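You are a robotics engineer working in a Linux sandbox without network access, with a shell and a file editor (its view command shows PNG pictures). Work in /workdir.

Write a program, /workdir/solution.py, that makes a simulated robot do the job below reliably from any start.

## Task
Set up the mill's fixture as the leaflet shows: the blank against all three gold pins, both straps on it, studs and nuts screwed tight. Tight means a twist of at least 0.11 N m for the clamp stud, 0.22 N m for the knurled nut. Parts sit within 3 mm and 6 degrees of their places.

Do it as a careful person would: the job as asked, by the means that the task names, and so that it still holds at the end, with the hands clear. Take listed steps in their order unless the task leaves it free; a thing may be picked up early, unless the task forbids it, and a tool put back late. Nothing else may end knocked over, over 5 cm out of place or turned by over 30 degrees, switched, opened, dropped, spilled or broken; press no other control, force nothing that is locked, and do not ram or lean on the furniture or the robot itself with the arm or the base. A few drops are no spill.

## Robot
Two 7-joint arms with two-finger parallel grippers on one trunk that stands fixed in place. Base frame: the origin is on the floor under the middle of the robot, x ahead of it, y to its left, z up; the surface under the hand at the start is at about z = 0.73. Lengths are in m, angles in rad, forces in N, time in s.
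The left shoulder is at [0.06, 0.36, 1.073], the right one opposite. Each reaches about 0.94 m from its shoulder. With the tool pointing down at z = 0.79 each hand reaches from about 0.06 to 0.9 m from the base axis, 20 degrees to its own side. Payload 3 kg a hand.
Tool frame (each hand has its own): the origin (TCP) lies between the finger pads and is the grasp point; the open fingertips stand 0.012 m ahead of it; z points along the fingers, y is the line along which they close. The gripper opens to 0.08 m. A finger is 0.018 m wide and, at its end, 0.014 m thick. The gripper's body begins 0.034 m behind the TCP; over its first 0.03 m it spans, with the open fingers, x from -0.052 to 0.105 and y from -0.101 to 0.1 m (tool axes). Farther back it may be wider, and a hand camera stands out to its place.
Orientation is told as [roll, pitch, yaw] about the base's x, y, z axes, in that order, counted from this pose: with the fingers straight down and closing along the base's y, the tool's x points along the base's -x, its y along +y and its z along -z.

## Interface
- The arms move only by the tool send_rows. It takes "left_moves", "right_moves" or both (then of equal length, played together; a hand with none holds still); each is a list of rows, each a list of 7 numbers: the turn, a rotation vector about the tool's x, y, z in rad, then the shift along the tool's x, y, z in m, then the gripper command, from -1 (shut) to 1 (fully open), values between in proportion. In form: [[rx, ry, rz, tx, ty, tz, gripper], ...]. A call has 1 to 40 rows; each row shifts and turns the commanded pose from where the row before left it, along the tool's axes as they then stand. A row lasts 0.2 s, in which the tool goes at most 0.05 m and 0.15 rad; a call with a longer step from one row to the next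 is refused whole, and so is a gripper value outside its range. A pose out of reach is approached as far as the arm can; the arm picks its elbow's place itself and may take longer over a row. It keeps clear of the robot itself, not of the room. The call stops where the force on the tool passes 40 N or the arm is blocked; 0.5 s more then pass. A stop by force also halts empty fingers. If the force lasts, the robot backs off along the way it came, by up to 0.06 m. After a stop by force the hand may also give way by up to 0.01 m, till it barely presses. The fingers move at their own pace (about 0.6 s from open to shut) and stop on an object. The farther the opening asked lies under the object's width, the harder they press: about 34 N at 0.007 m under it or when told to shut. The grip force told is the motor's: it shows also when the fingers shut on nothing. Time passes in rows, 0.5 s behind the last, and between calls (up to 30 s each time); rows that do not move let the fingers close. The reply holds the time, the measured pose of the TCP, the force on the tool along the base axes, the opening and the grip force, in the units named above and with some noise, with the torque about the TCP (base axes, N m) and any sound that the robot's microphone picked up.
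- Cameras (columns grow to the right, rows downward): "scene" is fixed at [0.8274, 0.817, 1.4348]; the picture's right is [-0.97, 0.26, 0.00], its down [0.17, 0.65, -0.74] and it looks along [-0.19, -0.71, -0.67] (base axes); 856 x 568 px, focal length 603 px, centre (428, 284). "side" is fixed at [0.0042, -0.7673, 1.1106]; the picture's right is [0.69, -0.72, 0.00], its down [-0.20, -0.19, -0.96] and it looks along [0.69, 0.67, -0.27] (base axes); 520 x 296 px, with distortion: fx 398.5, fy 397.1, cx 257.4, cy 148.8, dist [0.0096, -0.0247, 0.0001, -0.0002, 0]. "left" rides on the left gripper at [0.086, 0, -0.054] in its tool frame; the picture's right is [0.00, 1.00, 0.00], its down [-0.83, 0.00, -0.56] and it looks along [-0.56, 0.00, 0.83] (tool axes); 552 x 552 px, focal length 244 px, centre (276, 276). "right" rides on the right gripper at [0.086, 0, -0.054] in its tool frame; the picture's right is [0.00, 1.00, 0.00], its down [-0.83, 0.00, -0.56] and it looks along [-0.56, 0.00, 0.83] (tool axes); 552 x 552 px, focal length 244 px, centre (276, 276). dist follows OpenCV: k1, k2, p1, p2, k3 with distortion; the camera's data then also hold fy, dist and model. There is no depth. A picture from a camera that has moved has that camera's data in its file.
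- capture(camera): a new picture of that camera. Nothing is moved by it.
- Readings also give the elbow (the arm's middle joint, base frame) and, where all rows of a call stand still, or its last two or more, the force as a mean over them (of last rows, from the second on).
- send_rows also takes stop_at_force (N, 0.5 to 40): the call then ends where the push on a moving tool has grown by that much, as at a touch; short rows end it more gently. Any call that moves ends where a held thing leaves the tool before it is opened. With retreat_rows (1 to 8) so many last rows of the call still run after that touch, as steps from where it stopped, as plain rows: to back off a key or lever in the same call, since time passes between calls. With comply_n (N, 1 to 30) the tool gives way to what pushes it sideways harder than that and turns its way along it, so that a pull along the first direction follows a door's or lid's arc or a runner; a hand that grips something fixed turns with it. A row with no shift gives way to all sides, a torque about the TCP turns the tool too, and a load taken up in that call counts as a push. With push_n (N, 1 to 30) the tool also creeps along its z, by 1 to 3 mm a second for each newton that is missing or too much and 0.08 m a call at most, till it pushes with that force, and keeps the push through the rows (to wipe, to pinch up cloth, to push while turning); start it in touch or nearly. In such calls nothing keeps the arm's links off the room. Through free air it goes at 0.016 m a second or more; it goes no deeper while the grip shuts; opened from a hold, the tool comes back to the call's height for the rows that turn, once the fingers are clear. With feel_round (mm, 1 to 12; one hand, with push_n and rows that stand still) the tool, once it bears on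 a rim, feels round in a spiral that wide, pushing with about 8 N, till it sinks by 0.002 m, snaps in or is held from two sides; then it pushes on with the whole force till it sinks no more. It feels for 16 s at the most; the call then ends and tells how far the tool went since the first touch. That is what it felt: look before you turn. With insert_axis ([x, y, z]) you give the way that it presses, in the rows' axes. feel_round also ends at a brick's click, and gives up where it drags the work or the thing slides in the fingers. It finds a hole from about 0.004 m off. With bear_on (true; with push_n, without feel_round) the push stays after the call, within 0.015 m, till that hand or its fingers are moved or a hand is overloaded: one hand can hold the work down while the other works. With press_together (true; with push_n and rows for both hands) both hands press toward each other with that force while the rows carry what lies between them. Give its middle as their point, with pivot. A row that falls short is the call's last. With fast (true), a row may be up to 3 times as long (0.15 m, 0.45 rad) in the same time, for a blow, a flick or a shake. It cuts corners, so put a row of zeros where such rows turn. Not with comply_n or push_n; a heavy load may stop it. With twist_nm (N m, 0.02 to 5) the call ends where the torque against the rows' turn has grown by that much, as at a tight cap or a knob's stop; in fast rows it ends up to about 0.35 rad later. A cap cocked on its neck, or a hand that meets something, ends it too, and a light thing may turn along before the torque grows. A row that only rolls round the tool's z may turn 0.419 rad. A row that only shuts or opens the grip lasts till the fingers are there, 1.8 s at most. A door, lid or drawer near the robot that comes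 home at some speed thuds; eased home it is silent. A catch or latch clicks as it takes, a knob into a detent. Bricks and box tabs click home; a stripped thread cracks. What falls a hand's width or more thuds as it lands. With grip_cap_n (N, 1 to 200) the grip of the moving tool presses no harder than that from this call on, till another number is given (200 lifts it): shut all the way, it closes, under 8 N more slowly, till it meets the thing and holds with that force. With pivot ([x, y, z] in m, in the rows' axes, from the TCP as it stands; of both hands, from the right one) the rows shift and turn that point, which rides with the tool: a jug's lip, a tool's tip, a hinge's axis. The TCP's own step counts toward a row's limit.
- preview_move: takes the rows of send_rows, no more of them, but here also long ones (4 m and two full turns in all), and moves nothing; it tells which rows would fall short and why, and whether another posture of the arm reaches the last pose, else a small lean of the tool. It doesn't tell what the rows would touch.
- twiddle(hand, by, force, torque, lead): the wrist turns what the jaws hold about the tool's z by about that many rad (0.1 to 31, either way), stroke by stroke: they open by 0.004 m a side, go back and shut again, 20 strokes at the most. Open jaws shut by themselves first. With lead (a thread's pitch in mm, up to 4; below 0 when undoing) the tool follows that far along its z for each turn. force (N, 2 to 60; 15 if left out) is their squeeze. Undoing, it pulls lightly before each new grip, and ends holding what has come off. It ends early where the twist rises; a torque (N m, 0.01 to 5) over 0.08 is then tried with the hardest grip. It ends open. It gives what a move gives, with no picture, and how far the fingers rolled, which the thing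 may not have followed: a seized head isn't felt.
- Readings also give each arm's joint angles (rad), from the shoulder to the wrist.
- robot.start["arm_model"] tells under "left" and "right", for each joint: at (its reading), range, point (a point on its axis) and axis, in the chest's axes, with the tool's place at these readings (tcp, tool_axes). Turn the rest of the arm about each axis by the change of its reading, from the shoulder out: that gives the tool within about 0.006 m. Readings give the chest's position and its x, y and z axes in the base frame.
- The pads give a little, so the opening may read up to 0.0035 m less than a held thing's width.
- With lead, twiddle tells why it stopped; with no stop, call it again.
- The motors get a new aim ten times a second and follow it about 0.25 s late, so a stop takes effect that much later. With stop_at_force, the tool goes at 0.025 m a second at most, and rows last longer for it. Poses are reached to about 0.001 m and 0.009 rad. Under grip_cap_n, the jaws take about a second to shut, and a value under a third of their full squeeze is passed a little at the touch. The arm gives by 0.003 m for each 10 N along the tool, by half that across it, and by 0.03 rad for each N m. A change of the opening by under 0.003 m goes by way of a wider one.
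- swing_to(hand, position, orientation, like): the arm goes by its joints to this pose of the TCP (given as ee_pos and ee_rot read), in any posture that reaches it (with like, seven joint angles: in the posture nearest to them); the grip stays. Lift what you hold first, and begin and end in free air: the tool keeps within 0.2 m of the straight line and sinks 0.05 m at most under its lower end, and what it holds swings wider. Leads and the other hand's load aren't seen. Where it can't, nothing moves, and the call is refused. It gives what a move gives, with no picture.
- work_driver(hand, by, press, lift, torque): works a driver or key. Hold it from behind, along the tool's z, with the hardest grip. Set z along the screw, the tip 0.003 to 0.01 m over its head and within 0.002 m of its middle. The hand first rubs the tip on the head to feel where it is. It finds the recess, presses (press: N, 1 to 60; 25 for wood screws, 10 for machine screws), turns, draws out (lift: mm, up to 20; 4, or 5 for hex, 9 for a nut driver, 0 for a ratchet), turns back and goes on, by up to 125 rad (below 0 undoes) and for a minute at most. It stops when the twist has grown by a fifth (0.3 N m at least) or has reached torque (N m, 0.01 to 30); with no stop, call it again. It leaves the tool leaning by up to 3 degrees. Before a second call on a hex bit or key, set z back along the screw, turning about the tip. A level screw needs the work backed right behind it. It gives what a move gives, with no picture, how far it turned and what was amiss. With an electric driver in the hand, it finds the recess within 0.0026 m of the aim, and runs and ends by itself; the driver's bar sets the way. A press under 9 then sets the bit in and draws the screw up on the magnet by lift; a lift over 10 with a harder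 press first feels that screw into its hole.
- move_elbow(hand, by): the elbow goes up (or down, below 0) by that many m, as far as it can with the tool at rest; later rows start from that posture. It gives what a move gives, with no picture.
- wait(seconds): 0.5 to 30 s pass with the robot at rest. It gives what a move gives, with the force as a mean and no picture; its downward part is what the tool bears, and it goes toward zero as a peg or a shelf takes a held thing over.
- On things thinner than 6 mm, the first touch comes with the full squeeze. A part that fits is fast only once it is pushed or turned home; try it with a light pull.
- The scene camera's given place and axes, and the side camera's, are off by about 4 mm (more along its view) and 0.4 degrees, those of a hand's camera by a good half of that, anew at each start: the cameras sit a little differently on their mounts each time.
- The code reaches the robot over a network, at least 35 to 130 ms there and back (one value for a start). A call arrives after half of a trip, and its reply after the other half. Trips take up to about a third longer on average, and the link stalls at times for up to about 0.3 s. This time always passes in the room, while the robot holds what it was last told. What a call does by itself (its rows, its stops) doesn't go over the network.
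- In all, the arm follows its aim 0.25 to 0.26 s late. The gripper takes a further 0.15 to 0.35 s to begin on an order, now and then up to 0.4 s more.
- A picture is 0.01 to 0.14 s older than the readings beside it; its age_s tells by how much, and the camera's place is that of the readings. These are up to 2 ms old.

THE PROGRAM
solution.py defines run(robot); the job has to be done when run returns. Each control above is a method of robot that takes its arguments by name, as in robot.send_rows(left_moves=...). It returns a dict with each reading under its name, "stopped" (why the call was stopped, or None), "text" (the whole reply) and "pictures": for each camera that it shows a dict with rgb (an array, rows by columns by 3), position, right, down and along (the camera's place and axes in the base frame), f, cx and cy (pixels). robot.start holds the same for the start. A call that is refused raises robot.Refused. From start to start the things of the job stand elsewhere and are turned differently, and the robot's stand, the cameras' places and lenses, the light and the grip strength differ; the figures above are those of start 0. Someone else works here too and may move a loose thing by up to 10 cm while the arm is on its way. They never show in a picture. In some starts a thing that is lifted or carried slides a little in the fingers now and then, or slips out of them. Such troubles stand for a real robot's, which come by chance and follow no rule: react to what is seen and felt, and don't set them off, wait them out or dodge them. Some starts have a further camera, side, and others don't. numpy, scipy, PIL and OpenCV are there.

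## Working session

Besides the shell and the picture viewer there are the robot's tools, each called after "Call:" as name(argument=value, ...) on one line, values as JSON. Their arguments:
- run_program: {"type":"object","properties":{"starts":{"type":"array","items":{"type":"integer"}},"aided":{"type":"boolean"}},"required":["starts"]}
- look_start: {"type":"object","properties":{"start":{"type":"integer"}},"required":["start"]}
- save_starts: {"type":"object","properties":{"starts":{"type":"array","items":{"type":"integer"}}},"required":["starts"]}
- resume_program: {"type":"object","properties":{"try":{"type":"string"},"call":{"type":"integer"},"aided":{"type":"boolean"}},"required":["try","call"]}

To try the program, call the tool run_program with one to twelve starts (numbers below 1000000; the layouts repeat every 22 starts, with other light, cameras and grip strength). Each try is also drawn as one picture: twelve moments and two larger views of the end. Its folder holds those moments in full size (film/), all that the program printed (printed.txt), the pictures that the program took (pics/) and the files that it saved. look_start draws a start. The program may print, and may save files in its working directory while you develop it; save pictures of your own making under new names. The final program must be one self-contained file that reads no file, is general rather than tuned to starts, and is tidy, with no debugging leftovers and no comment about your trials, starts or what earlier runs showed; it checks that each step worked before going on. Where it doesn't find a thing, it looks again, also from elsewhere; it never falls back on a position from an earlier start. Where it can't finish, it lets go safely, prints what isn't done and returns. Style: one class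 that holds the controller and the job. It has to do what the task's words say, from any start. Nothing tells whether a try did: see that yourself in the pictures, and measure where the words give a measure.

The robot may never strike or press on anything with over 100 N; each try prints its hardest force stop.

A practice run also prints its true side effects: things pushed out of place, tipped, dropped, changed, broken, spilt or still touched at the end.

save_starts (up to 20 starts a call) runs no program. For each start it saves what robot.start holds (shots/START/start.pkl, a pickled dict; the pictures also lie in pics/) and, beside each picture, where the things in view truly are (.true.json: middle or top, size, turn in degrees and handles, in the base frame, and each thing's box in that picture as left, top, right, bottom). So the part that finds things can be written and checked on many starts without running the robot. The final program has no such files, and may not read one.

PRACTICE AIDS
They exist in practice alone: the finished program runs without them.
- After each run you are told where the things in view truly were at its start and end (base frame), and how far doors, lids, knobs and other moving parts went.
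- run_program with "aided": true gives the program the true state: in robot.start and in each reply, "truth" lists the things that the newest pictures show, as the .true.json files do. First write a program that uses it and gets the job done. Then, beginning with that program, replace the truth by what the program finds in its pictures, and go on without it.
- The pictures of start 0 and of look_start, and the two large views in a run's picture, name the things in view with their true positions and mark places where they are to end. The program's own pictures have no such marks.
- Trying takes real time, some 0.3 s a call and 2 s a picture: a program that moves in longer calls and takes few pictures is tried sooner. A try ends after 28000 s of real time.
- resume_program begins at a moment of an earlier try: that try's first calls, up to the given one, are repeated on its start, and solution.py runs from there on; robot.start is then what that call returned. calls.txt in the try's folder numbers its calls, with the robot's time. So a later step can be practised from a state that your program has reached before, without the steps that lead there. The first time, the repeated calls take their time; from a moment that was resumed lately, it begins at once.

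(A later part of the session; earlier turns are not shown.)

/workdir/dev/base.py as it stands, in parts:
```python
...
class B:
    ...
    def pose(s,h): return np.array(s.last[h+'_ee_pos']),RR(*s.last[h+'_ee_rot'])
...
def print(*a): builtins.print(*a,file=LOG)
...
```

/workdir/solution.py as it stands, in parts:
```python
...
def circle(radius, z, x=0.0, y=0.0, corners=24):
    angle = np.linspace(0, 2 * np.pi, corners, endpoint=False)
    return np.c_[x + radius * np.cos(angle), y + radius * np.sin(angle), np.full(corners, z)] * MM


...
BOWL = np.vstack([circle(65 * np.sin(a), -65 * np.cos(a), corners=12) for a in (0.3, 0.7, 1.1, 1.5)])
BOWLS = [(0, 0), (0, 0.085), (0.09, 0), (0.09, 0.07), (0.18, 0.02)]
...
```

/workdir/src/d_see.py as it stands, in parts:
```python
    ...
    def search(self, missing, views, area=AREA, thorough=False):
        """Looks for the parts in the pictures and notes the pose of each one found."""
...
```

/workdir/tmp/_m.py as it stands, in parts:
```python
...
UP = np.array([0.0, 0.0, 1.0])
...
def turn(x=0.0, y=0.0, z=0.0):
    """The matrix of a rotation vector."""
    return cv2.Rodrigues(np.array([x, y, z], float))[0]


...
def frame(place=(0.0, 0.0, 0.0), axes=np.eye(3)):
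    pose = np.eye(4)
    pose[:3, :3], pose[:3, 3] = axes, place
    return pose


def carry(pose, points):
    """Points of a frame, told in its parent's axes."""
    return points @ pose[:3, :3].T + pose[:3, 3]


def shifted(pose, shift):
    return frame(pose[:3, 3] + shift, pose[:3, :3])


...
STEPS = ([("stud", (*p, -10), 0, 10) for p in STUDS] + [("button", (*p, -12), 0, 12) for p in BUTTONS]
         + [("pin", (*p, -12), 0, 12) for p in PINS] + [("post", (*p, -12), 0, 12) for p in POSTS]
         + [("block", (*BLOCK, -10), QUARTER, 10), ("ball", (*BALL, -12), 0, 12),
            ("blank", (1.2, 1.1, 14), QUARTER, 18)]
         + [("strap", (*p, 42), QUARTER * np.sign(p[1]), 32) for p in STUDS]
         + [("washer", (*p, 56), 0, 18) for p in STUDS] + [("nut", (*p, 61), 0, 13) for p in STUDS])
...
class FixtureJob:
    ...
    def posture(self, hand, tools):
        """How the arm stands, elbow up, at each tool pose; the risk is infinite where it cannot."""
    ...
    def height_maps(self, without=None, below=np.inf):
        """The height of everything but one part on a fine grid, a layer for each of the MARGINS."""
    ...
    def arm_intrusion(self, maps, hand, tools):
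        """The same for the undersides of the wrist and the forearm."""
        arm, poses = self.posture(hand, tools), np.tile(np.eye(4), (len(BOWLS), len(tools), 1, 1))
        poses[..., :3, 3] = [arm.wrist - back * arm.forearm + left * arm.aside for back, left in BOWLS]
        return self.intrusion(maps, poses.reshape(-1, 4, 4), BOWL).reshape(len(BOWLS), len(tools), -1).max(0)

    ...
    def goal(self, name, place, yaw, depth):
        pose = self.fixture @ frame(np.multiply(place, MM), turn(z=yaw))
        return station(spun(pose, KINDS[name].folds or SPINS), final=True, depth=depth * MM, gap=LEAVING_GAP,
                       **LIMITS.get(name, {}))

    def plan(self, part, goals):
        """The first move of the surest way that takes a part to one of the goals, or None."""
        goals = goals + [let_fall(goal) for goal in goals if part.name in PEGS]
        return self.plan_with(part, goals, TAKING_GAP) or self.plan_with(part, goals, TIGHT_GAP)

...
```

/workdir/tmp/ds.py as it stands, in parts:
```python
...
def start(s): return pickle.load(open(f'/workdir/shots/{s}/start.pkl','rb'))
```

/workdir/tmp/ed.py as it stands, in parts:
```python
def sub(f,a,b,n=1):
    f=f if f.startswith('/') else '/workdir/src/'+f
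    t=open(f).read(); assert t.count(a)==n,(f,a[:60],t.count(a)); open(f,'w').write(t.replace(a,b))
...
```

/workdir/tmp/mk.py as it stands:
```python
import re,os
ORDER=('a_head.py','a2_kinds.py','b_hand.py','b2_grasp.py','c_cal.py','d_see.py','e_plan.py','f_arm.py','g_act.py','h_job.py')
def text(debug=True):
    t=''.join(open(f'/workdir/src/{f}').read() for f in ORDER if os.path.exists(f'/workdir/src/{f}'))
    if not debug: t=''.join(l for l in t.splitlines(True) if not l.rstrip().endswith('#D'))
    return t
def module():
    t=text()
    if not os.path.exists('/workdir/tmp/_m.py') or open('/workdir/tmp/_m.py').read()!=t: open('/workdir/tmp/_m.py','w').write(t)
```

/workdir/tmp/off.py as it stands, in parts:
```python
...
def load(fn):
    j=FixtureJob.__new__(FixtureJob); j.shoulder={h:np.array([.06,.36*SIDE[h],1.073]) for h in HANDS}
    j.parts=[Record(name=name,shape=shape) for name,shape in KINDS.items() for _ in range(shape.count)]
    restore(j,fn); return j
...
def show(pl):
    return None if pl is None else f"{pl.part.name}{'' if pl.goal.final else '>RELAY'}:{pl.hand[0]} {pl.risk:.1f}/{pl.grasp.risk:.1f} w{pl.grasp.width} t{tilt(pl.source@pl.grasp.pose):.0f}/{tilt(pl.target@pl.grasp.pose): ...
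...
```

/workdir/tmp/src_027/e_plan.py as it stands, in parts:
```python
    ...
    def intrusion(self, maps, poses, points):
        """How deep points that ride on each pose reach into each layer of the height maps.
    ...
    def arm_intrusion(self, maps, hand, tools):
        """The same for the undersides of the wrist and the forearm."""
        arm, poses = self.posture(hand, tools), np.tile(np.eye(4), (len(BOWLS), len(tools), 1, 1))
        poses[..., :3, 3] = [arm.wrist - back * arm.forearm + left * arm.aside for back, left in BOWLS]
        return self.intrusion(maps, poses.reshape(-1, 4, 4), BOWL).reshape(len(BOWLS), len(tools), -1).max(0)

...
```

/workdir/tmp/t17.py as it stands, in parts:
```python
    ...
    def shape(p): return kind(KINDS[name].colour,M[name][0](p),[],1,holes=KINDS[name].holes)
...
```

```bash
cd /workdir/runs; grep -h -i "STOP" 026_start1*/log.txt | sed -E 's/[-0-9.]+/N/g' | cut -c1-150 | sort | uniq -c | sort -rn | head -20
```

```text
    114  N  N   N   N    N send_rows {'stop_at_force': N} | stopped in row N (left hand): the force on the tool changed by as much as was asked; the commanded
     39  N  N   N   N    N send_rows {'stop_at_force': N} | stopped in row N (right hand): the force on the tool changed by as much as was asked; the commande
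     28  N  N  N   N    N send_rows {'stop_at_force': N} | stopped in row N (right hand): the force on the tool changed by as much as was asked; the commanded
     24  N  N   N   N    N twiddle {'hand': 'left', 'by': N, 'force': N, 'torque': N, 'lead': N} | fingers rolled: N strokes: N stopped: the twist at the wris
     24   N  N   N   N    N send_rows {'stop_at_force': N} | stopped in row N (left hand): the force on the tool changed by as much as was asked; the commande
     21  N N  N   N    N send_rows {'stop_at_force': N} | stopped in row N (right hand): the force on the tool changed by as much as was asked; the commanded 
     17  N  N   N   N    N send_rows {'twist_nm': N} | stopped in row N (left hand): the torque grew by the amount asked; the commanded pose is now the measur
     16  N N  N   N    N send_rows {'stop_at_force': N} | stopped in row N (left hand): the force on the tool changed by as much as was asked; the commanded p
     16  N  N   N   N    N send_rows {'push_n': N, 'feel_round': N, 'insert_axis': [N, N, N]} | the left tool went since the first touch: [N, N, N] stopped in
     15  N  N   N   N    N send_rows {'push_n': N, 'feel_round': N, 'insert_axis': [N, N, N]} | the right tool went since the first touch: [N, N, N] stopped i
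     10  N N  N  N    N send_rows {'stop_at_force': N} | stops so far: N, the hardest at N N stopped in row N (right hand): the force on the tool changed by a
     10  N N  N   N    N twiddle {'hand': 'right', 'by': N, 'force': N, 'torque': N, 'lead': N} | fingers rolled: N strokes: N stopped: the twist at the wrist
     10  N  N  N   N    N send_rows {'stop_at_force': N} | stopped in row N (left hand): the force on the tool changed by as much as was asked; the commanded 
     10  N  N   N   N stroke N pos [N N N] qN N F [N, N, N] T [N, N, N] w N grip N stopped in row N (left hand): the torque grew by the amount asked; the comm
      9  N N  N   N    N send_rows {'twist_nm': N} | stopped in row N (right hand): the torque grew by the amount asked; the commanded pose is now the measure
      8   N  N   N   N pulled pos [N N N] qN N F [N, N, N] T [N, N, N] w N grip N stopped in row N (left hand): the force on the tool changed by as much as wa
      7  N N  N  N    N send_rows {'stop_at_force': N} | hardest press of base, trunk or arm so far: N N stops so far: N stopped in row N (right hand): the fo
      7  N N  N   N    N twiddle {'hand': 'left', 'by': N, 'force': N, 'torque': N, 'lead': N} | fingers rolled: N strokes: N stopped: the twist at the wrist 
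      7  N N  N   N    N send_rows {'twist_nm': N} | stopped in row N (left hand): the torque grew by the amount asked; the commanded pose is now the measured
      7  N  N  N   N    N send_rows {'push_n': N, 'feel_round': N, 'insert_axis': [N, N, N]} | the right tool went since the first touch: [N, N, N] stopped in
```

```bash
cd /workdir/runs; for f in 02[4-7]_start*/log.txt; do n=$(grep -n -m1 -E "stops so far: [1-9]|hardest press" $f | cut -d: -f1); if [ -n "$n" ]; then echo "== $f line $n"; sed -n "$((n-2)),$((n))p" $f | cut -c1-420; fi; done | head -70
```

```text
== 024_start51/log.txt line 228
 311  667.5   798   51   travel left [664.88   3.   852.51] z [808 808 836 848 868 854 897 922] err [ 1.62 -2.5   1.89] [-0.36 -0.27  0.72] [ 0.52  0.8   0.06  1.41 -0.2   1.05 -0.72]
 312  667.5   799   51 held post edges 0.54 0.70 shift [ 0.56 -0.03  0.38] turn 0.76 w 19.50 
 315  669.4   803   51    .. send_rows {'stop_at_force': 14} | stops so far: 1, the hardest at 40 N stopped in row 2 (left hand): the force on the tool passed its limit at 40 N (the readings are from after the stop); the commanded pose is now the measured one
== 025_start59/log.txt line 219
 290  640.6   789   47   travel right [ 490.89 -217.79  776.15] z [787 790 793 792 791] err [1.31 0.89 2.35] [-0.61 -0.07 -0.19] [-0.11  0.51  0.43  2.24 -0.39  0.85 -3.03]
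 291  640.6   791   47 held button edges 0.39 0.50 shift [-0.37 -0.01 -0.49] turn 0.01 w 16.60 
 292  640.6   792   47    .. send_rows {} | stops so far: 1, the hardest at 40 N stopped in row 1 (right hand): the force on the tool passed its limit at 40 N (the readings are from after the stop); the commanded pose is now the measured one
== 026_start107/log.txt line 349
 425  877.4  1123   37   travel right [ 563.8  -155.39  775.2 ] z [782 816 817 801 835 835 810] err [0.4  0.49 3.6 ] [-0.89 -0.21  0.43] [ 0.39  0.52 -0.01  2.2  -0.05  0.43 -0.79]
 426  877.4  1125   37 held washer edges 0.72 0.74 shift [ 0.08 -0.   -0.25] turn 0.32 w 24.80 
 428  879.3  1130   37    .. send_rows {'stop_at_force': 4} | stops so far: 1, the hardest at 40 N stopped in row 1 (right hand): the force on the tool passed its limit at 40 N (the readings are from after the stop); the commanded pose is now the measured one
== 026_start109/log.txt line 464
 610 1420.0  1727  157   travel left [612.59 205.82 838.89] z [794 794 794 794 797 840 852] err [-2.99 -1.12  0.51] [-0.45  0.03  0.24] [ 0.36  0.43 -0.09  2.14  0.08  0.56 -0.3 ]
 611 1420.0  1729  158 held ball edges 0.50 0.53 shift [ 0.41  0.04 -0.23] turn 0.42 w 17.00 
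 614 1422.3  1734  158    .. send_rows {'stop_at_force': 14} | stops so far: 1, the hardest at 40 N stopped in row 2 (left hand): the force on the tool passed its limit at 40 N (the readings are from after the stop); the commanded pose is now the measured one
== 026_start110/log.txt line 337
 436  959.2  1210   74   travel right [ 869.35 -131.28  812.98] z [854 854 854 854 854 854 854 854 854 854] err [0.25 0.48 0.62] [-0.4  -0.15 -0.16] [ 0.29  1.21  0.07  0.91 -0.68  0.79 -1.84]
 437  959.2  1212   74 hover block score 0.79 moved [-0.34  0.37 -0.  ] 0.66
 439  960.2  1216   74    .. send_rows {'stop_at_force': 4} | the right forearm leant on something, up to 48 N hardest press of base, trunk or arm so far: 48 N stops so far: 1 stopped in row 3 (right hand): the arm was blocked (forearm on something outside); the commanded pose is now the measured one
```

```bash
cd /workdir/runs; p(){ echo "== $1"; sed -n "$2p" $1/log.txt | cut -c1-330; }; p 024_start51 221,233; p 025_start59 213,222;  p 026_start107 342,352; p 026_start109 457,468; p 026_start110 331,346
```

```text
== 024_start51
 305  654.5   782   51   travel left [530.62 439.03 823.67] z [897 897 897 897] err [-2.62  1.17 -0.77] [ 0.2  -0.15  0.04] [ 0.11  0.33 -0.26  2.36  0.1   0.64 -0.21]
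 306  654.5   783   51 hover post score 0.82 moved [-0.41  0.14 -0.  ] 0.43
 308  657.7   786   51 down [-0.11  0.53 -0.77] [0.5, -0.6, 0.5]
 309  658.9   787   51 gripped 19.50 20 [-0.2, -0.8, 1.2] 24.80
 310  660.7   790   51 lifted 19.50 [-0.1, 0.1, -0.8]
 311  667.5   798   51   travel left [664.88   3.   852.51] z [808 808 836 848 868 854 897 922] err [ 1.62 -2.5   1.89] [-0.36 -0.27  0.72] [ 0.52  0.8   0.06  1.41 -0.2   1.05 -0.72]
 312  667.5   799   51 held post edges 0.54 0.70 shift [ 0.56 -0.03  0.38] turn 0.76 w 19.50 
 315  669.4   803   51    .. send_rows {'stop_at_force': 14} | stops so far: 1, the hardest at 40 N stopped in row 2 (left hand): the force on the tool passed its limit at 40 N (the readings are from after the stop); the commanded pose is now the measured one
 315  671.2   803   51 touch 0.39 [0.7  0.36] [-1.8, 0.7, 0.6]
 318  675.1   807   51 placed post 1 edges [0.66 0.24 0.17] off [-0.02 -0.01 -0.04] -0.00
 318  675.1   808   51 MOVE post left final risk 0.34 grasp 0.29 20 [ 1.22  0.   41.39] tilts [10. 10.] from [558.89 215.27 730.23] to [664.69 256.95 778.23] shift [0. 0. 0.]
 319  679.8   811   52   travel left [560.11 215.18 826.62] z [897 897 897 897] err [-0.61  1.52 -0.32] [-0.21 -0.14 -0.04] [ 0.37  0.4  -0.1   2.2   0.11  0.71  0.11]
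 320  679.8   812   52 hover post score 0.74 moved [-0.38 -0.06  0.  ] 0.38
== 025_start59
 285  630.0   778   46 hover button score 0.74 moved [-1.33  1.25  0.  ] 1.83
 287  633.2   780   46 down [0.   0.56 0.26] [0.5, -0.1, 0.7]
 288  634.4   782   46 gripped 16.60 18 [0.1, 0.0, -0.1] 25.40
 289  636.2   784   46 lifted 16.60 [0.1, 0.2, 0.1]
 290  640.6   789   47   travel right [ 490.89 -217.79  776.15] z [787 790 793 792 791] err [1.31 0.89 2.35] [-0.61 -0.07 -0.19] [-0.11  0.51  0.43  2.24 -0.39  0.85 -3.03]
 291  640.6   791   47 held button edges 0.39 0.50 shift [-0.37 -0.01 -0.49] turn 0.01 w 16.60 
 292  640.6   792   47    .. send_rows {} | stops so far: 1, the hardest at 40 N stopped in row 1 (right hand): the force on the tool passed its limit at 40 N (the readings are from after the stop); the commanded pose is now the measured one
 293  641.8   794   47    .. send_rows {} | stops so far: 2, the hardest at 44 N stopped in row 1 (right hand): the force on the tool passed its limit at 44 N (the readings are from after the stop); the commanded pose is now the measured one
 294  642.9   795   47    .. send_rows {'stop_at_force': 4} | stops so far: 2, the hardest at 44 N stopped in row 1 (right hand): the force on the tool changed by as much as was asked; the commanded pose now lies on the row's line, as far along as the tool got
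 294  643.8   795   47 touch 22.18 [4.27 1.32] [-0.2, 0.4, 0.8]
== 026_start107
 420  867.7  1103   37 elbow right [ 0.79  0.88  0.21  1.55 -0.25  0.74 -0.98]
 421  867.7  1104   37 held washer edges 0.48 0.83 shift [ 0.66 -0.02  0.33] turn 0.93 w 24.80 
 423  869.5  1109   37    .. send_rows {'stop_at_force': 4} | stopped in row 1 (right hand): the force on the tool changed by as much as was asked; the commanded pose now lies on the row's line, as far along as the tool got
 423  870.7  1109   37 OCCUPIED 738.02
 424  871.6  1111   37 SET DOWN washer [ 565.  -152.5  730.2]
 425  877.4  1123   37   travel right [ 563.8  -155.39  775.2 ] z [782 816 817 801 835 835 810] err [0.4  0.49 3.6 ] [-0.89 -0.21  0.43] [ 0.39  0.52 -0.01  2.2  -0.05  0.43 -0.79]
 426  877.4  1125   37 held washer edges 0.72 0.74 shift [ 0.08 -0.   -0.25] turn 0.32 w 24.80 
 428  879.3  1130   37    .. send_rows {'stop_at_force': 4} | stops so far: 1, the hardest at 40 N stopped in row 1 (right hand): the force on the tool passed its limit at 40 N (the readings are from after the stop); the commanded pose is now the measured one
 428  880.3  1130   37 OCCUPIED 738.23
 429  881.3  1133   38 SET DOWN washer [445.   97.5 730.2]
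 430  886.1  1141   38   travel right [447.7   95.69 774.96] z [783 835 810 801 782] err [0.3  0.01 0.24] [ 0.43 -0.11 -0.25] [ 0.61  0.65  0.25  2.   -0.35  0.53 -1.32]
== 026_start109
 604 1407.8  1712  157   travel left [567.73 580.8  812.02] z [874 874 874 874 874] err [-1.03  1.5   1.28] [0.11 0.28 0.46] [-0.21  0.46 -0.19  2.2   0.17  0.5  -0.9 ]
 605 1407.8  1713  157 hover ball score 0.63 moved [ 0.39 -0.92  0.  ] 1.00
 607 1411.1  1716  157 down [ 0.98  1.13 -2.12] [-0.3, -0.6, -0.2]
 608 1412.3  1717  157 gripped 17.00 18 [0.1, 0.1, 0.2] 35.80
 609 1414.1  1719  157 lifted 17.00 [0.0, -0.5, -0.5]
 610 1420.0  1727  157   travel left [612.59 205.82 838.89] z [794 794 794 794 797 840 852] err [-2.99 -1.12  0.51] [-0.45  0.03  0.24] [ 0.36  0.43 -0.09  2.14  0.08  0.56 -0.3 ]
 611 1420.0  1729  158 held ball edges 0.50 0.53 shift [ 0.41  0.04 -0.23] turn 0.42 w 17.00 
 614 1422.3  1734  158    .. send_rows {'stop_at_force': 14} | stops so far: 1, the hardest at 40 N stopped in row 2 (left hand): the force on the tool passed its limit at 40 N (the readings are from after the stop); the commanded pose is now the measured one
 614 1423.8  1734  158 touch 0.74 [-0.03  0.03] [-1.0, 0.1, 0.6]
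 617 1427.9  1738  158 placed ball 1 edges [0.66 0.59 0.09] off [0.11 0.16 1.19] 0.00
 618 1432.3  1741  158   travel left [664.02 129.89 960.67] z [896 896 909 935 961] err [-1.42  0.81  0.13] [ 0.12  0.16 -0.35] [ 0.61  0.42 -0.28  1.8   0.14  0.94  1.21]
 620 1436.1  1744  158   travel left [663.71 130.92 960.67] z [961 961 961 961] err [ 1.09 -0.12  0.23] [0.05 0.41 0.15] [ 0.43  0.41 -0.07  1.8   0.04  0.94 -0.02]
== 026_start110
 434  944.4  1190   67   travel right [ 824.63 -153.42  845.14] z [846 846 845 845] err [ 0.57  0.62 -0.24] [-0.04  0.45  0.25] [ 0.35  1.14 -0.18  0.85  0.17  1.16  1.23]
 435  944.4  1193   68 search block [0.77]
 435  944.4  1193   68 inspect block [ 866.35 -129.31  746.52] 0.05 -> 0.77 [ 866.81 -129.69  746.52] tilt 0 strays []
 435  944.4  1199   74 MOVE block right relay risk 9.13 grasp 1.24 42 [-0.   -3.   27.46] tilts [30. 30.] from [ 866.81 -129.69  730.52] to [552.5  165.   730.52] shift [0. 0. 0.]
 436  959.2  1210   74   travel right [ 869.35 -131.28  812.98] z [854 854 854 854 854 854 854 854 854 854] err [0.25 0.48 0.62] [-0.4  -0.15 -0.16] [ 0.29  1.21  0.07  0.91 -0.68  0.79 -1.84]
 437  959.2  1212   74 hover block score 0.79 moved [-0.34  0.37 -0.  ] 0.66
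 439  960.2  1216   74    .. send_rows {'stop_at_force': 4} | the right forearm leant on something, up to 48 N hardest press of base, trunk or arm so far: 48 N stops so far: 1 stopped in row 3 (right hand): the arm was blocked (forearm on something outside); the commanded pose is now the measured one
 440  964.5  1217   74 down [-6.33  0.89 16.72] [-0.7, 1.0, -0.1]
 443  971.5  1223   74   travel right [ 818.3  -130.91  845.14] z [837 837 839 845] err [-2.5  -0.59 -0.24] [ 0.4  -0.2  -0.15] [ 0.18  1.11  0.21  0.92 -0.2   1.13 -1.21]
 445  975.2  1227   74   travel right [ 820.47 -142.47  845.14] z [853 853 853 853] err [-0.27 -0.03  0.06] [-0.38 -0.11  0.05] [ 0.27  1.11  0.02  0.9  -0.02  1.13  0.01]
 447  979.1  1232   74   travel right [ 824.74 -153.43  845.14] z [845 845 845 845] err [-0.14  0.93  0.16] [0.   0.   0.25] [ 0.35  1.13 -0.17  0.87  0.17  1.15  1.23]
 448  979.1  1234   75 search block [0.77]
 448  979.1  1234   75 inspect block [ 866.47 -129.32  746.52] 0.05 -> 0.77 [ 867.01 -128.81  746.52] tilt 0 strays []
 448  979.1  1238   80 MOVE block right relay risk 11.14 grasp 1.24 42 [-0.   -3.   27.46] tilts [30. 30.] from [ 867.01 -128.81  730.52] to [552.5  165.   730.52] shift [0. 0. 0.]
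 449  992.2  1248   80   travel right [ 869.56 -130.39  812.98] z [854 854 854 854 854 854 854 854 854 854] err [-0.66 -0.11  0.32] [-0.47 -0.11 -0.37] [ 0.29  1.2   0.07  0.92 -0.69  0.78 -1.84]
 450  992.2  1249   80 hover block score 0.80 moved [-0.33  0.18 -0.  ] 0.54
```

```bash
cd /workdir; ls -la --time-style=full-iso tmp/src_02*/e_plan.py runs/026_start110/solution.py; diff <(sed -n '/def arm_intrusion/,/def rate/p' runs/026_start110/solution.py) <(sed -n '/def arm_intrusion/,/def rate/p' solution.py); grep -n "^BOWL" runs/026_start110/solution.py solution.py
```

```text
-rw-r--r-- 1 agent agent 103691 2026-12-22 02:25:56.200461335 +0000 runs/026_start110/solution.py
-rw-r--r-- 1 agent agent  12285 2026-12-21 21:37:18.283519528 +0000 tmp/src_021/e_plan.py
-rw-r--r-- 1 agent agent  11949 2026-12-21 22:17:58.516375143 +0000 tmp/src_022/e_plan.py
-rw-r--r-- 1 agent agent  12182 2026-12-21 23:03:37.243191827 +0000 tmp/src_023/e_plan.py
-rw-r--r-- 1 agent agent  12770 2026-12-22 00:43:04.593073092 +0000 tmp/src_024/e_plan.py
-rw-r--r-- 1 agent agent  13489 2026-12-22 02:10:23.335369104 +0000 tmp/src_025/e_plan.py
-rw-r--r-- 1 agent agent  13471 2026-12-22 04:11:13.337939143 +0000 tmp/src_027/e_plan.py
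runs/026_start110/solution.py:239:BOWL = np.vstack([circle(65 * np.sin(a), -65 * np.cos(a), corners=12) for a in (0.3, 0.7, 1.1, 1.5)])
runs/026_start110/solution.py:240:BOWLS = [(0, 0), (0, 0.085), (0.09, 0), (0.09, 0.07), (0.18, 0.02)]
solution.py:239:BOWL = np.vstack([circle(65 * np.sin(a), -65 * np.cos(a), corners=12) for a in (0.3, 0.7, 1.1, 1.5)])
solution.py:240:BOWLS = [(0, 0), (0, 0.085), (0.09, 0), (0.09, 0.07), (0.18, 0.02)]
```

```bash
cd /workdir/runs; grep -n -E "MOVE block|leant|DRAG|LOST|DONE|TROUBLE" 026_start110/log.txt | cut -c1-260; sed -n 346,356p 026_start110/log.txt | cut -c1-260; echo; grep -l -E "leant|blocked" 0*_start*/log.txt; grep -h OCCUPIED 027*/log.txt | head; ls 026_start110/film
```

```text
315: 410  881.8  1115   60 MOVE block right relay risk 5.10 grasp 1.24 42 [-0.   -3.   27.46] tilts [30. 30.] from [ 866.83 -130.48  730.52] to [552.5  165.   730.52] shift [0. 0. 0.]
325: 423  912.4  1158   67 MOVE block right relay risk 7.13 grasp 1.24 42 [-0.   -3.   27.46] tilts [30. 30.] from [ 866.78 -129.64  730.52] to [552.5  165.   730.52] shift [0. 0. 0.]
334: 435  944.4  1199   74 MOVE block right relay risk 9.13 grasp 1.24 42 [-0.   -3.   27.46] tilts [30. 30.] from [ 866.81 -129.69  730.52] to [552.5  165.   730.52] shift [0. 0. 0.]
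337: 439  960.2  1216   74    .. send_rows {'stop_at_force': 4} | the right forearm leant on something, up to 48 N hardest press of base, trunk or arm so far: 48 N stops so far: 1 stopped in row 3 (right hand): the arm was blocked (forearm on something outside
344: 448  979.1  1238   80 MOVE block right relay risk 11.14 grasp 1.24 42 [-0.   -3.   27.46] tilts [30. 30.] from [ 867.01 -128.81  730.52] to [552.5  165.   730.52] shift [0. 0. 0.]
353: 460 1010.2  1273   85 MOVE block right relay risk 13.15 grasp 1.24 42 [-0.   -3.   27.46] tilts [30. 30.] from [ 867.1  -128.74  730.52] to [552.5  165.   730.52] shift [0. 0. 0.]
356: 464 1024.2  1287   85    .. send_rows {'stop_at_force': 4} | the right forearm leant on something, up to 49 N hardest press of base, trunk or arm so far: 49 N stops so far: 2 stopped in row 3 (right hand): the arm was blocked (forearm on something outside
363: 473 1043.3  1309   91 MOVE block right relay risk 15.15 grasp 1.24 42 [-0.   -3.   27.46] tilts [30. 30.] from [ 867.13 -128.97  730.52] to [552.5  165.   730.52] shift [0. 0. 0.]
366: 477 1057.8  1324   91    .. send_rows {'stop_at_force': 4} | the right forearm leant on something, up to 47 N hardest press of base, trunk or arm so far: 49 N stops so far: 3 stopped in row 3 (right hand): the arm was blocked (forearm on something outside
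373: 486 1077.0  1347   96 MOVE block right relay risk 17.15 grasp 1.24 42 [-0.   -3.   27.46] tilts [30. 30.] from [ 867.06 -128.81  730.52] to [552.5  165.   730.52] shift [0. 0. 0.]
376: 490 1091.1  1362   97    .. send_rows {'stop_at_force': 4} | the right forearm leant on something, up to 41 N hardest press of base, trunk or arm so far: 49 N stops so far: 4 stopped in row 3 (right hand): the arm was blocked (forearm on something outside
383: 499 1109.9  1386  102 MOVE block right relay risk 19.15 grasp 1.24 42 [-0.   -3.   27.46] tilts [30. 30.] from [ 867.28 -128.75  730.52] to [552.5  165.   730.52] shift [0. 0. 0.]
386: 503 1124.1  1400  103    .. send_rows {'stop_at_force': 4} | the right forearm leant on something, up to 49 N hardest press of base, trunk or arm so far: 49 N stops so far: 5 stopped in row 3 (right hand): the arm was blocked (forearm on something outside
393: 512 1142.1  1424  108 MOVE block right relay risk 21.15 grasp 1.24 42 [-0.   -3.   27.46] tilts [30. 30.] from [ 867.09 -128.86  730.52] to [552.5  165.   730.52] shift [0. 0. 0.]
396: 516 1156.3  1438  108    .. send_rows {'stop_at_force': 4} | the right forearm leant on something, up to 46 N hardest press of base, trunk or arm so far: 49 N stops so far: 6 stopped in row 3 (right hand): the arm was blocked (forearm on something outside
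403: 525 1174.8  1459  114 MOVE block right relay risk 23.13 grasp 1.24 42 [-0.   -3.   27.46] tilts [30. 30.] from [ 866.98 -128.95  730.52] to [552.5  165.   730.52] shift [0. 0. 0.]
412: 537 1205.9  1495  119 MOVE block right relay risk 25.12 grasp 1.24 42 [-0.   -3.   27.46] tilts [30. 30.] from [ 866.8  -129.02  730.52] to [552.5  165.   730.52] shift [0. 0. 0.]
415: 541 1219.8  1508  119    .. send_rows {'stop_at_force': 4} | the right forearm leant on something, up to 43 N hardest press of base, trunk or arm so far: 49 N stops so far: 7 stopped in row 3 (right hand): the arm was blocked (forearm on something outside
422: 550 1238.9  1530  125 MOVE block right relay risk 27.12 grasp 1.24 42 [-0.   -3.   27.46] tilts [30. 30.] from [ 866.91 -129.14  730.52] to [552.5  165.   730.52] shift [0. 0. 0.]
432: 563 1273.4  1566  126 MOVE block right final risk 0.19 grasp 0.16 42 [ 0.  0. 28.] tilts [0. 0.] from [552.5  165.   730.52] to [663.27 -41.9  780.52] shift [0. 0. 0.]
641: 841 1865.4  2318  144 DONE
 450  992.2  1249   80 hover block score 0.80 moved [-0.33  0.18 -0.  ] 0.54
 452  995.4  1252   80 down [1.76 1.58 8.32] [0.2, -0.7, -0.2]
 455 1002.3  1258   80   travel right [ 818.51 -130.25  845.14] z [837 837 837 845] err [-0.81  0.95  0.76] [-0.2   0.3   0.08] [ 0.19  1.14  0.22  0.87 -0.22  1.16 -1.21]
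 457 1006.2  1262   80   travel right [ 820.68 -141.81  845.14] z [853 853 853 853] err [-0.38  0.21 -1.04] [0.3  0.4  0.38] [ 0.26  1.12  0.04  0.88 -0.03  1.15  0.01]
 459 1010.2  1266   80   travel right [ 824.97 -152.76  845.14] z [845 845 845 845] err [-0.47  0.36 -0.94] [ 0.07  0.28 -0.02] [ 0.34  1.13 -0.15  0.87  0.15  1.15  1.23]
 460 1010.2  1268   81 search block [0.78]
 460 1010.2  1268   81 inspect block [ 866.68 -128.62  746.52] 0.05 -> 0.78 [ 867.1  -128.74  746.52] tilt 0 strays []
 460 1010.2  1273   85 MOVE block right relay risk 13.15 grasp 1.24 42 [-0.   -3.   27.46] tilts [30. 30.] from [ 867.1  -128.74  730.52] to [552.5  165.   730.52] shift [0. 0. 0.]
 461 1023.3  1282   85   travel right [ 869.66 -130.32  812.98] z [854 854 854 854 854 854 854 854 854 854] err [-0.16 -0.08 -0.28] [-0.06  0.23 -0.1 ] [ 0.28  1.21  0.09  0.9  -0.69  0.79 -1.85]
 462 1023.3  1283   85 hover block score 0.79 moved [-0.32  0.37 -0.  ] 0.61
 464 1024.2  1287   85    .. send_rows {'stop_at_force': 4} | the right forearm leant on something, up to 49 N hardest press of base, trunk or arm so far: 49 N stops so far: 2 stopped in row 3 (right hand): the arm was blocked (forearm on something outside); t

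019_start0/log.txt
021_start0/log.txt
023_start22/log.txt
026_start110/log.txt
00_0s.png
01_47s.png
02_86s.png
03_170s.png
04_278s.png
05_443s.png
06_620s.png
07_855s.png
08_1066s.png
09_1321s.png
10_1543s.png
11_1873s.png
```

```bash
cd /workdir/runs/026_start110; ls 04[2-6]*png; grep -n -B1 -A1 leant ../023_start22/log.txt | cut -c1-260 | head -12; cd /workdir/tmp; python - <<'EOF'
import cv2,numpy as np,glob
R='/workdir/runs/026_start110/'
a=cv2.imread(R+'film/08_1066s.png'); b=cv2.imread(glob.glob(R+'0437_hover*.png')[0]); c=cv2.imread(R+'film/07_855s.png')
im=np.zeros((800,640+552,3),np.uint8); im[:400,:640]=a; im[400:,:640]=c; im[:552,640:]=b
cv2.imwrite('x.png',im)
EOF
cat off.py | head -40; ls *.py | tr '\n' ' '
```

```text
0421_survey.png
0423_survey.png
0425_hover_block.png
0431_survey.png
0433_survey.png
0435_survey.png
0437_hover_block.png
0444_survey.png
0446_survey.png
0448_survey.png
0450_hover_block.png
0456_survey.png
0458_survey.png
0460_survey.png
0462_hover_block.png
0469_survey.png
243- 319  671.5   714   33 hover block score 0.81 moved [-0.72  0.86 -0.  ] 1.29
244: 321  672.4   716   33    .. send_rows {'stop_at_force': 4} | the right forearm leant on something, up to 49 N hardest press of base, trunk or arm so far: 48 N stops so far: 1 stopped in row 3 (right hand): the arm was blocked (forearm on something outside
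245- 321  675.8   716   33 down [-7.85  0.95 20.6 ] [0.3, 0.7, 0.1]
--
254- 332  704.2   745   38 hover block score 0.78 moved [-0.62  0.66 -0.  ] 1.19
255: 334  705.0   749   38    .. send_rows {'stop_at_force': 4} | the right forearm leant on something, up to 44 N hardest press of base, trunk or arm so far: 48 N stops so far: 2 stopped in row 3 (right hand): the arm was blocked (forearm on something outside
256- 334  708.8   749   38 down [-7.96 -3.87 11.  ] [11.6, 3.3, -2.1]
import sys,pickle,cv2,numpy as np,zlib,glob,time; sys.path.insert(0,'/workdir/tmp')
import mk; mk.module()
from _m import *
def load(fn):
    j=FixtureJob.__new__(FixtureJob); j.shoulder={h:np.array([.06,.36*SIDE[h],1.073]) for h in HANDS}
    j.parts=[Record(name=name,shape=shape) for name,shape in KINDS.items() for _ in range(shape.count)]
    restore(j,fn); return j
def tilt(T): return np.degrees(np.arccos(-T[2,2]))
def show(pl):
    return None if pl is None else f"{pl.part.name}{'' if pl.goal.final else '>RELAY'}:{pl.hand[0]} {pl.risk:.1f}/{pl.grasp.risk:.1f} w{pl.grasp.width} t{tilt(pl.source@pl.grasp.pose):.0f}/{tilt(pl.target@pl.grasp.pose):.0f}"
def mapimg(j,without=None,c=None,r=.15,size=560):
    m=j.height_maps(without)[...,0]; im=cv2.applyColorMap(np.clip((m-j.table)/.12*255,0,255).astype(np.uint8),cv2.COLORMAP_TURBO)
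    if without is not None and without.pose is not None:
        for b in without.shape.pieces: paint(im,2*j.cells(carry(without.pose,b.points),AREA),(255,255,255))
    if c is not None:
        u=2*j.cells(np.array(c),AREA); k=int(2*r/CELL); im=cv2.resize(cv2.getRectSubPix(im,(2*k,2*k),tuple(map(float,u))),(size,size),interpolation=cv2.INTER_NEAREST)
    return np.ascontiguousarray(im[::-1,::-1])
_m.py ba.py ba2.py build.py d_new.py ds.py e.py ed.py edit28.py edit29.py g.py lint.py m1.py mk.py off.py p1.py p2.py p3.py rp.py t1.py t10.py t11.py t12.py t13.py t14.py t15.py t16.py t17.py t18.py t19.py t2.py t20.py t21.py t3.py t30.py t31.py t32.py t33.py t34.py t35.py t36.py t37.py t38.py t39.py t4.py t40.py t41.py t42.py t43.py t44.py t45.py t46.py t47.py t48.py t49.py t5.py t50.py t51.py t52.py t53.py t54.py t55.py t56.py t57.py t58.py t6.py t60.py t61.py t62.py t63.py t64.py t65.py t66.py t67.py t7.py t70.py t8.py t9.py v.py 
```

View /workdir/tmp/x.png

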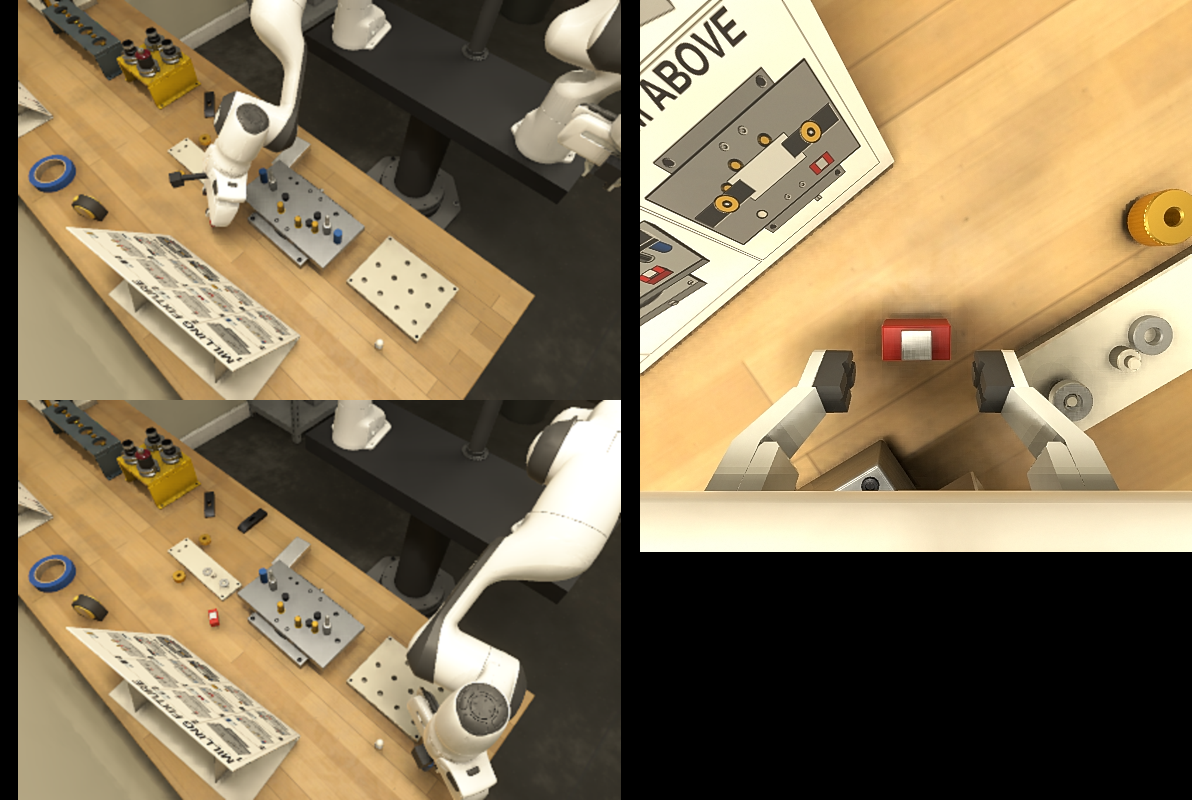

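```bash
cd /workdir/tmp; export OMP_NUM_THREADS=1 OPENBLAS_NUM_THREADS=1; sed -n 315,333p ../runs/026_start110/log.txt | grep -E "down|travel right \[ 86|\.\." | cut -c1-230; grep -E "down" ../runs/026_start110/log.txt | sed -n 14,30p | cut -c1-100; cat > t71.py <<'EOF'
from off import *
np.set_printoptions(precision=1,suppress=True,linewidth=200)
st=pickle.load(open('/workdir/shots/0/start.pkl','rb'))
am=st['arm_model']['right']; print({k:np.round(v,3).tolist() for k,v in am.items() if k!='range'})
def fk(q,am=am):
    T=np.eye(4); out=[]
    for a,p,ax,qq in zip(am['at'],am['point'],am['axis'],q):
        out.append((carry(T,np.array(p)),T[:3,:3]@np.array(ax)))
        R=turn(*(np.array(ax)*(qq-a))); T=T@frame(np.array(p)-R@np.array(p),R)
    return out,T@frame(am['tcp'],np.array(am['tool_axes']).T)
q=[0.29,1.21,0.07,0.91,-0.68,0.79,-1.84]
js,T=fk(q); c=np.array(st['chest position'])
for p,a in js: print((p+c)*1000,np.round(a,2).tolist())
print((T[:3,3]+c)*1000,np.round(T[:3,:3],2).tolist())
j=load(sorted(glob.glob('/workdir/runs/026_start110/043*_cp.z'))[-1])
part=[p for p in j.parts if p.name=='block'][0]; part.misses=[]
goals=[j.goal(*s) for s in STEPS if s[0]=='block']
m=j.plan(part,goals); print(show(m)); tool=m.source@m.grasp.pose
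for dz in (.055,0.016,0):
    t=shifted(tool,dz*UP)[None]; a=j.posture('right',t); print(dz,t[0,:3,3]*1000,'wrist',a.wrist*1000,'fore',np.round(a.forearm,2).tolist(),'aside',np.round(a.aside,2).tolist(),j.arm_intrusion(j.height_maps(part),'right',t)*1000)
for p in j.parts:
    if p.name in('stud','post'): print(p.name,carry(p.pose,p.shape.points).max(0)*1000,p.pose[:3,3]*1000)
EOF
python t71.py
```

```text
 412  894.4  1128   60   travel right [ 869.39 -132.05  812.98] z [1050 1020  990  961  933  904  869  837] err [-1.39 -0.15 -0.78] [-0.02 -0.03 -0.11] [ 0.32  1.19  0.02  0.94 -0.62  0.75 -1.87]
 415  897.6  1133   60 down [0.53 1.52 7.42] [-0.3, -1.4, -0.6]
 424  926.3  1169   67   travel right [ 869.32 -131.23  812.98] z [854 854 854 854 854 854 854 854 854 854] err [-0.12 -0.37 -0.68] [-0.1   0.49  0.02] [ 0.3   1.21  0.05  0.91 -0.65  0.78 -1.86]
 427  929.5  1174   67 down [ 1.   -1.21  7.62] [-0.1, -0.3, -0.4]
 427  929.5  1174   67 down [ 1.   -1.21  7.62] [-0.1, -0.3, -0.4]
 440  964.5  1217   74 down [-6.33  0.89 16.72] [-0.7, 1.0, -0.1]
 452  995.4  1252   80 down [1.76 1.58 8.32] [0.2, -0.7, -0.2]
 465 1028.5  1288   85 down [-6.44 -0.67 15.02] [0.2, 0.3, -0.1]
 478 1062.2  1324   91 down [-6.27 -0.18 14.42] [-0.1, 0.5, -0.3]
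 491 1095.3  1363   97 down [-7.98 -0.41 13.32] [0.1, -0.1, 0.9]
 504 1127.5  1401  103 down [ 3.01 -0.33 10.12] [-0.1, 0.1, -0.3]
 517 1160.4  1439  108 down [-8.33 -0.88 14.82] [0.7, 0.5, 0.0]
 529 1191.1  1474  114 down [0.74 0.58 6.12] [0.1, -0.1, 0.1]
 542 1224.1  1509  119 down [-6.23 -1.41 15.92] [-0.6, -0.8, -0.4]
 554 1255.8  1544  125 down [-1.34 -0.69  0.32] [-0.1, -1.1, -0.3]
 567 1279.2  1572  126 down [1.16 0.69 0.58] [0.1, -0.2, -0.3]
 584 1312.9  1610  127 down [-1.94 -1.39 -3.42] [-1.7, 0.2, -0.9]
 605 1363.1  1666  128 down [1.15 3.25 1.35] [-0.2, 0.2, -0.5]
 641 1423.7  1741  131 down [-0.8  -0.9  -0.02] [-0.2, -0.2, -0.8]
 655 1449.0  1769  132 down [-0.04 -1.02  0.69] [0.2, 0.6, -0.5]
 672 1488.5  1820  133 down [ 0.05  0.09 -0.22] [0.1, -0.1, -0.1]Traceback (most recent call last):
  File "/workdir/tmp/t71.py", line 4, in <module>
    am=st['arm_model']['right']; print({k:np.round(v,3).tolist() for k,v in am.items() if k!='range'})
                                          ~~~~~~~~^^^^^
    return _wrapfunc(a, 'round', decimals=decimals, out=out)
    return _wrapit(obj, method, *args, **kwds)
    result = getattr(arr, method)(*args, **kwds)
numpy._core._exceptions._UFuncOutputCastingError: Cannot cast ufunc 'multiply' output from dtype('float64') to dtype('bool') with casting rule 'same_kind'
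```

```bash
cd /workdir/tmp; export OMP_NUM_THREADS=1 OPENBLAS_NUM_THREADS=1; sed -i "s/; print({k:np.round(v,3).tolist() for k,v in am.items() if k!='range'})/; print(list(am))/" t71.py; python t71.py
```

```text
['at', 'range', 'point', 'axis', 'slides', 'tcp', 'tool_axes']
[  60.  -360.1 1073.1] [0.0, 0.0, 1.0]
[  60.  -360.1 1073.1] [-0.29, 0.96, 0.0]
[ 343.3 -275.5 1184.6] [0.9, 0.27, 0.35]
[ 369.5 -261.7 1107.6] [-0.31, 0.95, 0.07]
[ 719.3 -138.9  978.1] [0.8, 0.3, -0.52]
[ 719.3 -138.9  978.1] [-0.56, 0.67, -0.48]
[ 826.8 -107.6  896.5] [0.42, -0.27, -0.87]
[ 868.6 -135.1  810. ] [[0.73, -0.54, 0.42], [-0.46, -0.84, -0.27], [0.5, 0.01, -0.87]]
block>RELAY:r 5.1/1.2 w42 t30/30
0.055 [ 869.4 -131.3  813. ] wrist [[ 717.9 -135.8  979.2]] fore [[0.81, 0.27, -0.52]] aside [[-0.54, 0.69, -0.48]] [[-56.2 -54.9 -21.4 -19.4]]
0.016 [ 869.4 -131.3  774. ] wrist [[ 718.4 -136.4  940.6]] fore [[0.8, 0.27, -0.53]] aside [[-0.55, 0.68, -0.48]] [[-17.5 -16.2  17.3  19.3]]
0 [ 869.4 -131.3  758. ] wrist [[ 718.3 -136.3  924.6]] fore [[0.8, 0.27, -0.53]] aside [[-0.55, 0.68, -0.48]] [[-1.4 -0.1 33.4 35.4]]
post [725.4 166.8 832.5] [715.7 157.  778.5]
post [724.9 -87.2 832.5] [715.2 -97.  778.5]
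stud [725.2 -53.  864.5] [715.2 -63.  780.5]
stud [725.6 133.  864.5] [715.6 123.  780.5]
```

```bash
cd /workdir/tmp; cat > t72.py <<'EOF'
import glob,re,collections
n=0
for f in sorted(glob.glob('/workdir/runs/02[4-7]_start*/log.txt')):
    mv=None; out=[]
    for l in open(f):
        w=l.split()
        if len(w)<5: continue
        if w[4] in('MOVE','DRAG','RESEAT'): mv=l
        if w[4]=='down':
            n+=1; v=list(map(float,re.search(r'down \[([^\]]*)\]',l).group(1).split()))
            if v[2]>3.5: out.append((w[0],' '.join(mv.split()[4:10]),re.search(r'from \[([^\]]*)\]',mv).group(1) if 'from' in mv else '',v[2]))
    if out and 'start110' not in f:
        for o in out: print(f.split('/')[-2],*o)
print(n,'descents')
EOF
python t72.py; cat t11.py
```

```text
027_start120 57 MOVE stud left final risk 0.01 682.15 502.01 740.28 3.92
955 descents
from t5 import *
np.set_printoptions(precision=0)
def light(s):
    j=FixtureJob.__new__(FixtureJob); j.shoulder={h:np.array([.06,.36*SIDE[h],1.073]) for h in HANDS}
    j.mount,j.plate=cal[s]
    j.fixture=frame((j.plate['left'][:3,3]+j.plate['right'][:3,3])/2,j.plate['left'][:3,:3]); j.table=j.fixture[2,3]-PLATE_HEIGHT
    j.bench,j.covered,j.clutter=pickle.load(open(f'maps{s}.pkl','rb'))
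    j.parts=[Record(name=n,shape=KINDS[n],pose=p,score=sc,moves=0,done=False,goal=None,misses=[]) for n,p,sc in pickle.load(open(f'found{s}.pkl','rb'))]
    return j
def tilt(T): return np.degrees(np.arccos(-T[2,2]))
if __name__=='__main__':
 for s in map(int,sys.argv[1:]):
    j=light(s); t=time.time(); out=[]
    for name,steps in itertools.groupby(STEPS,lambda s:s[0]):
        goals=[j.goal(*st) for st in steps]
        while goals:
            parts=[p for p in j.parts if p.name==name and not p.done]
            plans=[j.plan(p,goals) for p in parts]
            if not any(plans) and parts[0].moves<4 and (d:=j.plan_drag(parts[0],pinches_of(parts[0]),False) or j.plan_drag(parts[0],pinches_of(parts[0]),True)):
                parts[0].pose=shifted(parts[0].pose,d.shift); parts[0].moves+=1; out.append(f'{name}>DRAG:{d.hand[0]} {d.risk:.1f} w{d.grasp.width} t{tilt(d.source@d.grasp.pose):.0f} {d.shift[:2]*1000};'); continue
            if not any(plans) or min(p.moves for p in parts)>6: out.append(f'\n   !!!FAIL {name}\n'); break
            pl=max((p for p in plans if p),key=lambda p:p.risk)
            pl.part.pose=pl.target; pl.part.moves+=1
            if pl.goal.final: pl.part.done=True; goals=[g for g in goals if g.poses is not pl.goal.poses]
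            if pl.risk>1.6 or not pl.goal.final or pl.part.moves>1 and name!='nut':
                out.append(f"{name}{'' if pl.goal.final else '>RELAY'}:{pl.hand[0]} {pl.risk:.1f}/{pl.grasp.risk:.1f} w{pl.grasp.width} t{tilt(pl.source@pl.grasp.pose):.0f}/{tilt(pl.target@pl.grasp.pose):.0f}"+(f" sh{np.linalg.norm(pl.shift)*1000:.0f}" if pl.shift.any() else '')+' drop'*(pl.goal.drop==5*MM)+' hole'*(pl.goal.depth>0 and not pl.goal.final)+' tight'*(pl.opening-pl.grasp.width<5)+';')
    print(s,'%.0fs'%(time.time()-t),*out,flush=True)
```

```bash
cd /workdir/tmp; export OMP_NUM_THREADS=1 OPENBLAS_NUM_THREADS=1; cp ../solution.py sol_028.py; timeout 280 python t11.py $(seq 0 21) > t11_before.txt 2>&1; cat > edit30.py <<'EOF'
from ed import *
import subprocess
f=subprocess.getoutput('grep -l "^BOWL = " /workdir/src/*')
sub(f,"BOWL = np.vstack([circle(65 * np.sin(a), -65 * np.cos(a), corners=12) for a in (0.3, 0.7, 1.1, 1.5)])",
"BOWL = np.vstack([circle(60 * np.sin(a), -60 * np.cos(a), corners=corners)\n                  for a, corners in ((0.17, 4), (0.45, 9), (0.75, 14), (1.1, 18), (1.5, 20))])")
sub('e_plan.py','''        """The same for the undersides of the wrist and the forearm."""''','''        """How deep the undersides of the wrist and the forearm reach into the widest layer, at each tool pose."""''')
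sub('e_plan.py',"return self.intrusion(maps, poses.reshape(-1, 4, 4), BOWL).reshape(len(BOWLS), len(tools), -1).max(0)","return self.intrusion(maps, poses.reshape(-1, 4, 4), BOWL)[:, -1].reshape(len(BOWLS), -1, 1).max(0)")
EOF
python edit30.py; timeout 280 python t11.py $(seq 0 21) > t11_after.txt 2>&1; diff <(sed -E 's/ [0-9]+s / /; s/ [0-9]+s$//' t11_before.txt) <(sed -E 's/ [0-9]+s / /; s/ [0-9]+s$//' t11_after.txt) | cut -c1-420; wc -l t11_*.txt
```

```text
1c1
< 0 pin>RELAY:l 7.3/1.3 w16 t15/15; pin>RELAY:r 3.7/1.4 w16 t30/60; pin:l 0.2/0.0 w16 t0/0; block>RELAY:r 5.1/1.2 w42 t30/30; block:r 0.2/0.2 w42 t0/0; strap:r 1.8/1.1 w30 t30/30; washer:r 1.7/0.3 w26 t0/0; nut>RELAY:r 1.6/0.0 w34 t0/0;
---
> 0 pin>RELAY:l 7.3/1.3 w16 t15/15; pin>RELAY:r 3.7/1.4 w16 t30/60; pin:l 0.2/0.0 w16 t0/0; block>DRAG:r 7.0 w10 t10 [ -0. -80.]; block:r 1.1/0.6 w42 t20/20; strap:r 1.8/1.1 w30 t30/30; washer:r 1.7/0.3 w26 t0/0; nut>RELAY:r 1.6/0.0 w34 t0/0;
8c8
< 7 button>DRAG:l 4.7 w10 t0 [18.  8.]; button>RELAY:l 6.8/1.4 w18 t15/15; button:r 3.5/1.6 w18 t52/38 drop; block>RELAY:r 7.1/1.4 w42 t15/15; block>RELAY:r 3.7/1.7 w42 t52/38; block:l 0.2/0.2 w42 t0/0; strap:r 1.7/1.0 w30 t20/20; nut>RELAY:r 1.6/0.0 w34 t0/0;
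---
> 7 button>DRAG:l 4.7 w10 t0 [18.  8.]; button>RELAY:l 6.8/1.4 w18 t15/15; button:r 3.5/1.6 w18 t52/38 drop; block>RELAY:r 7.1/1.4 w42 t15/15; block>RELAY:l 3.8/1.7 w42 t52/38; block:l 0.2/0.2 w42 t0/0; strap:r 1.7/1.0 w30 t20/20; nut>RELAY:r 1.6/0.0 w34 t0/0;
  24 t11_after.txt
  24 t11_before.txt
  48 total
```

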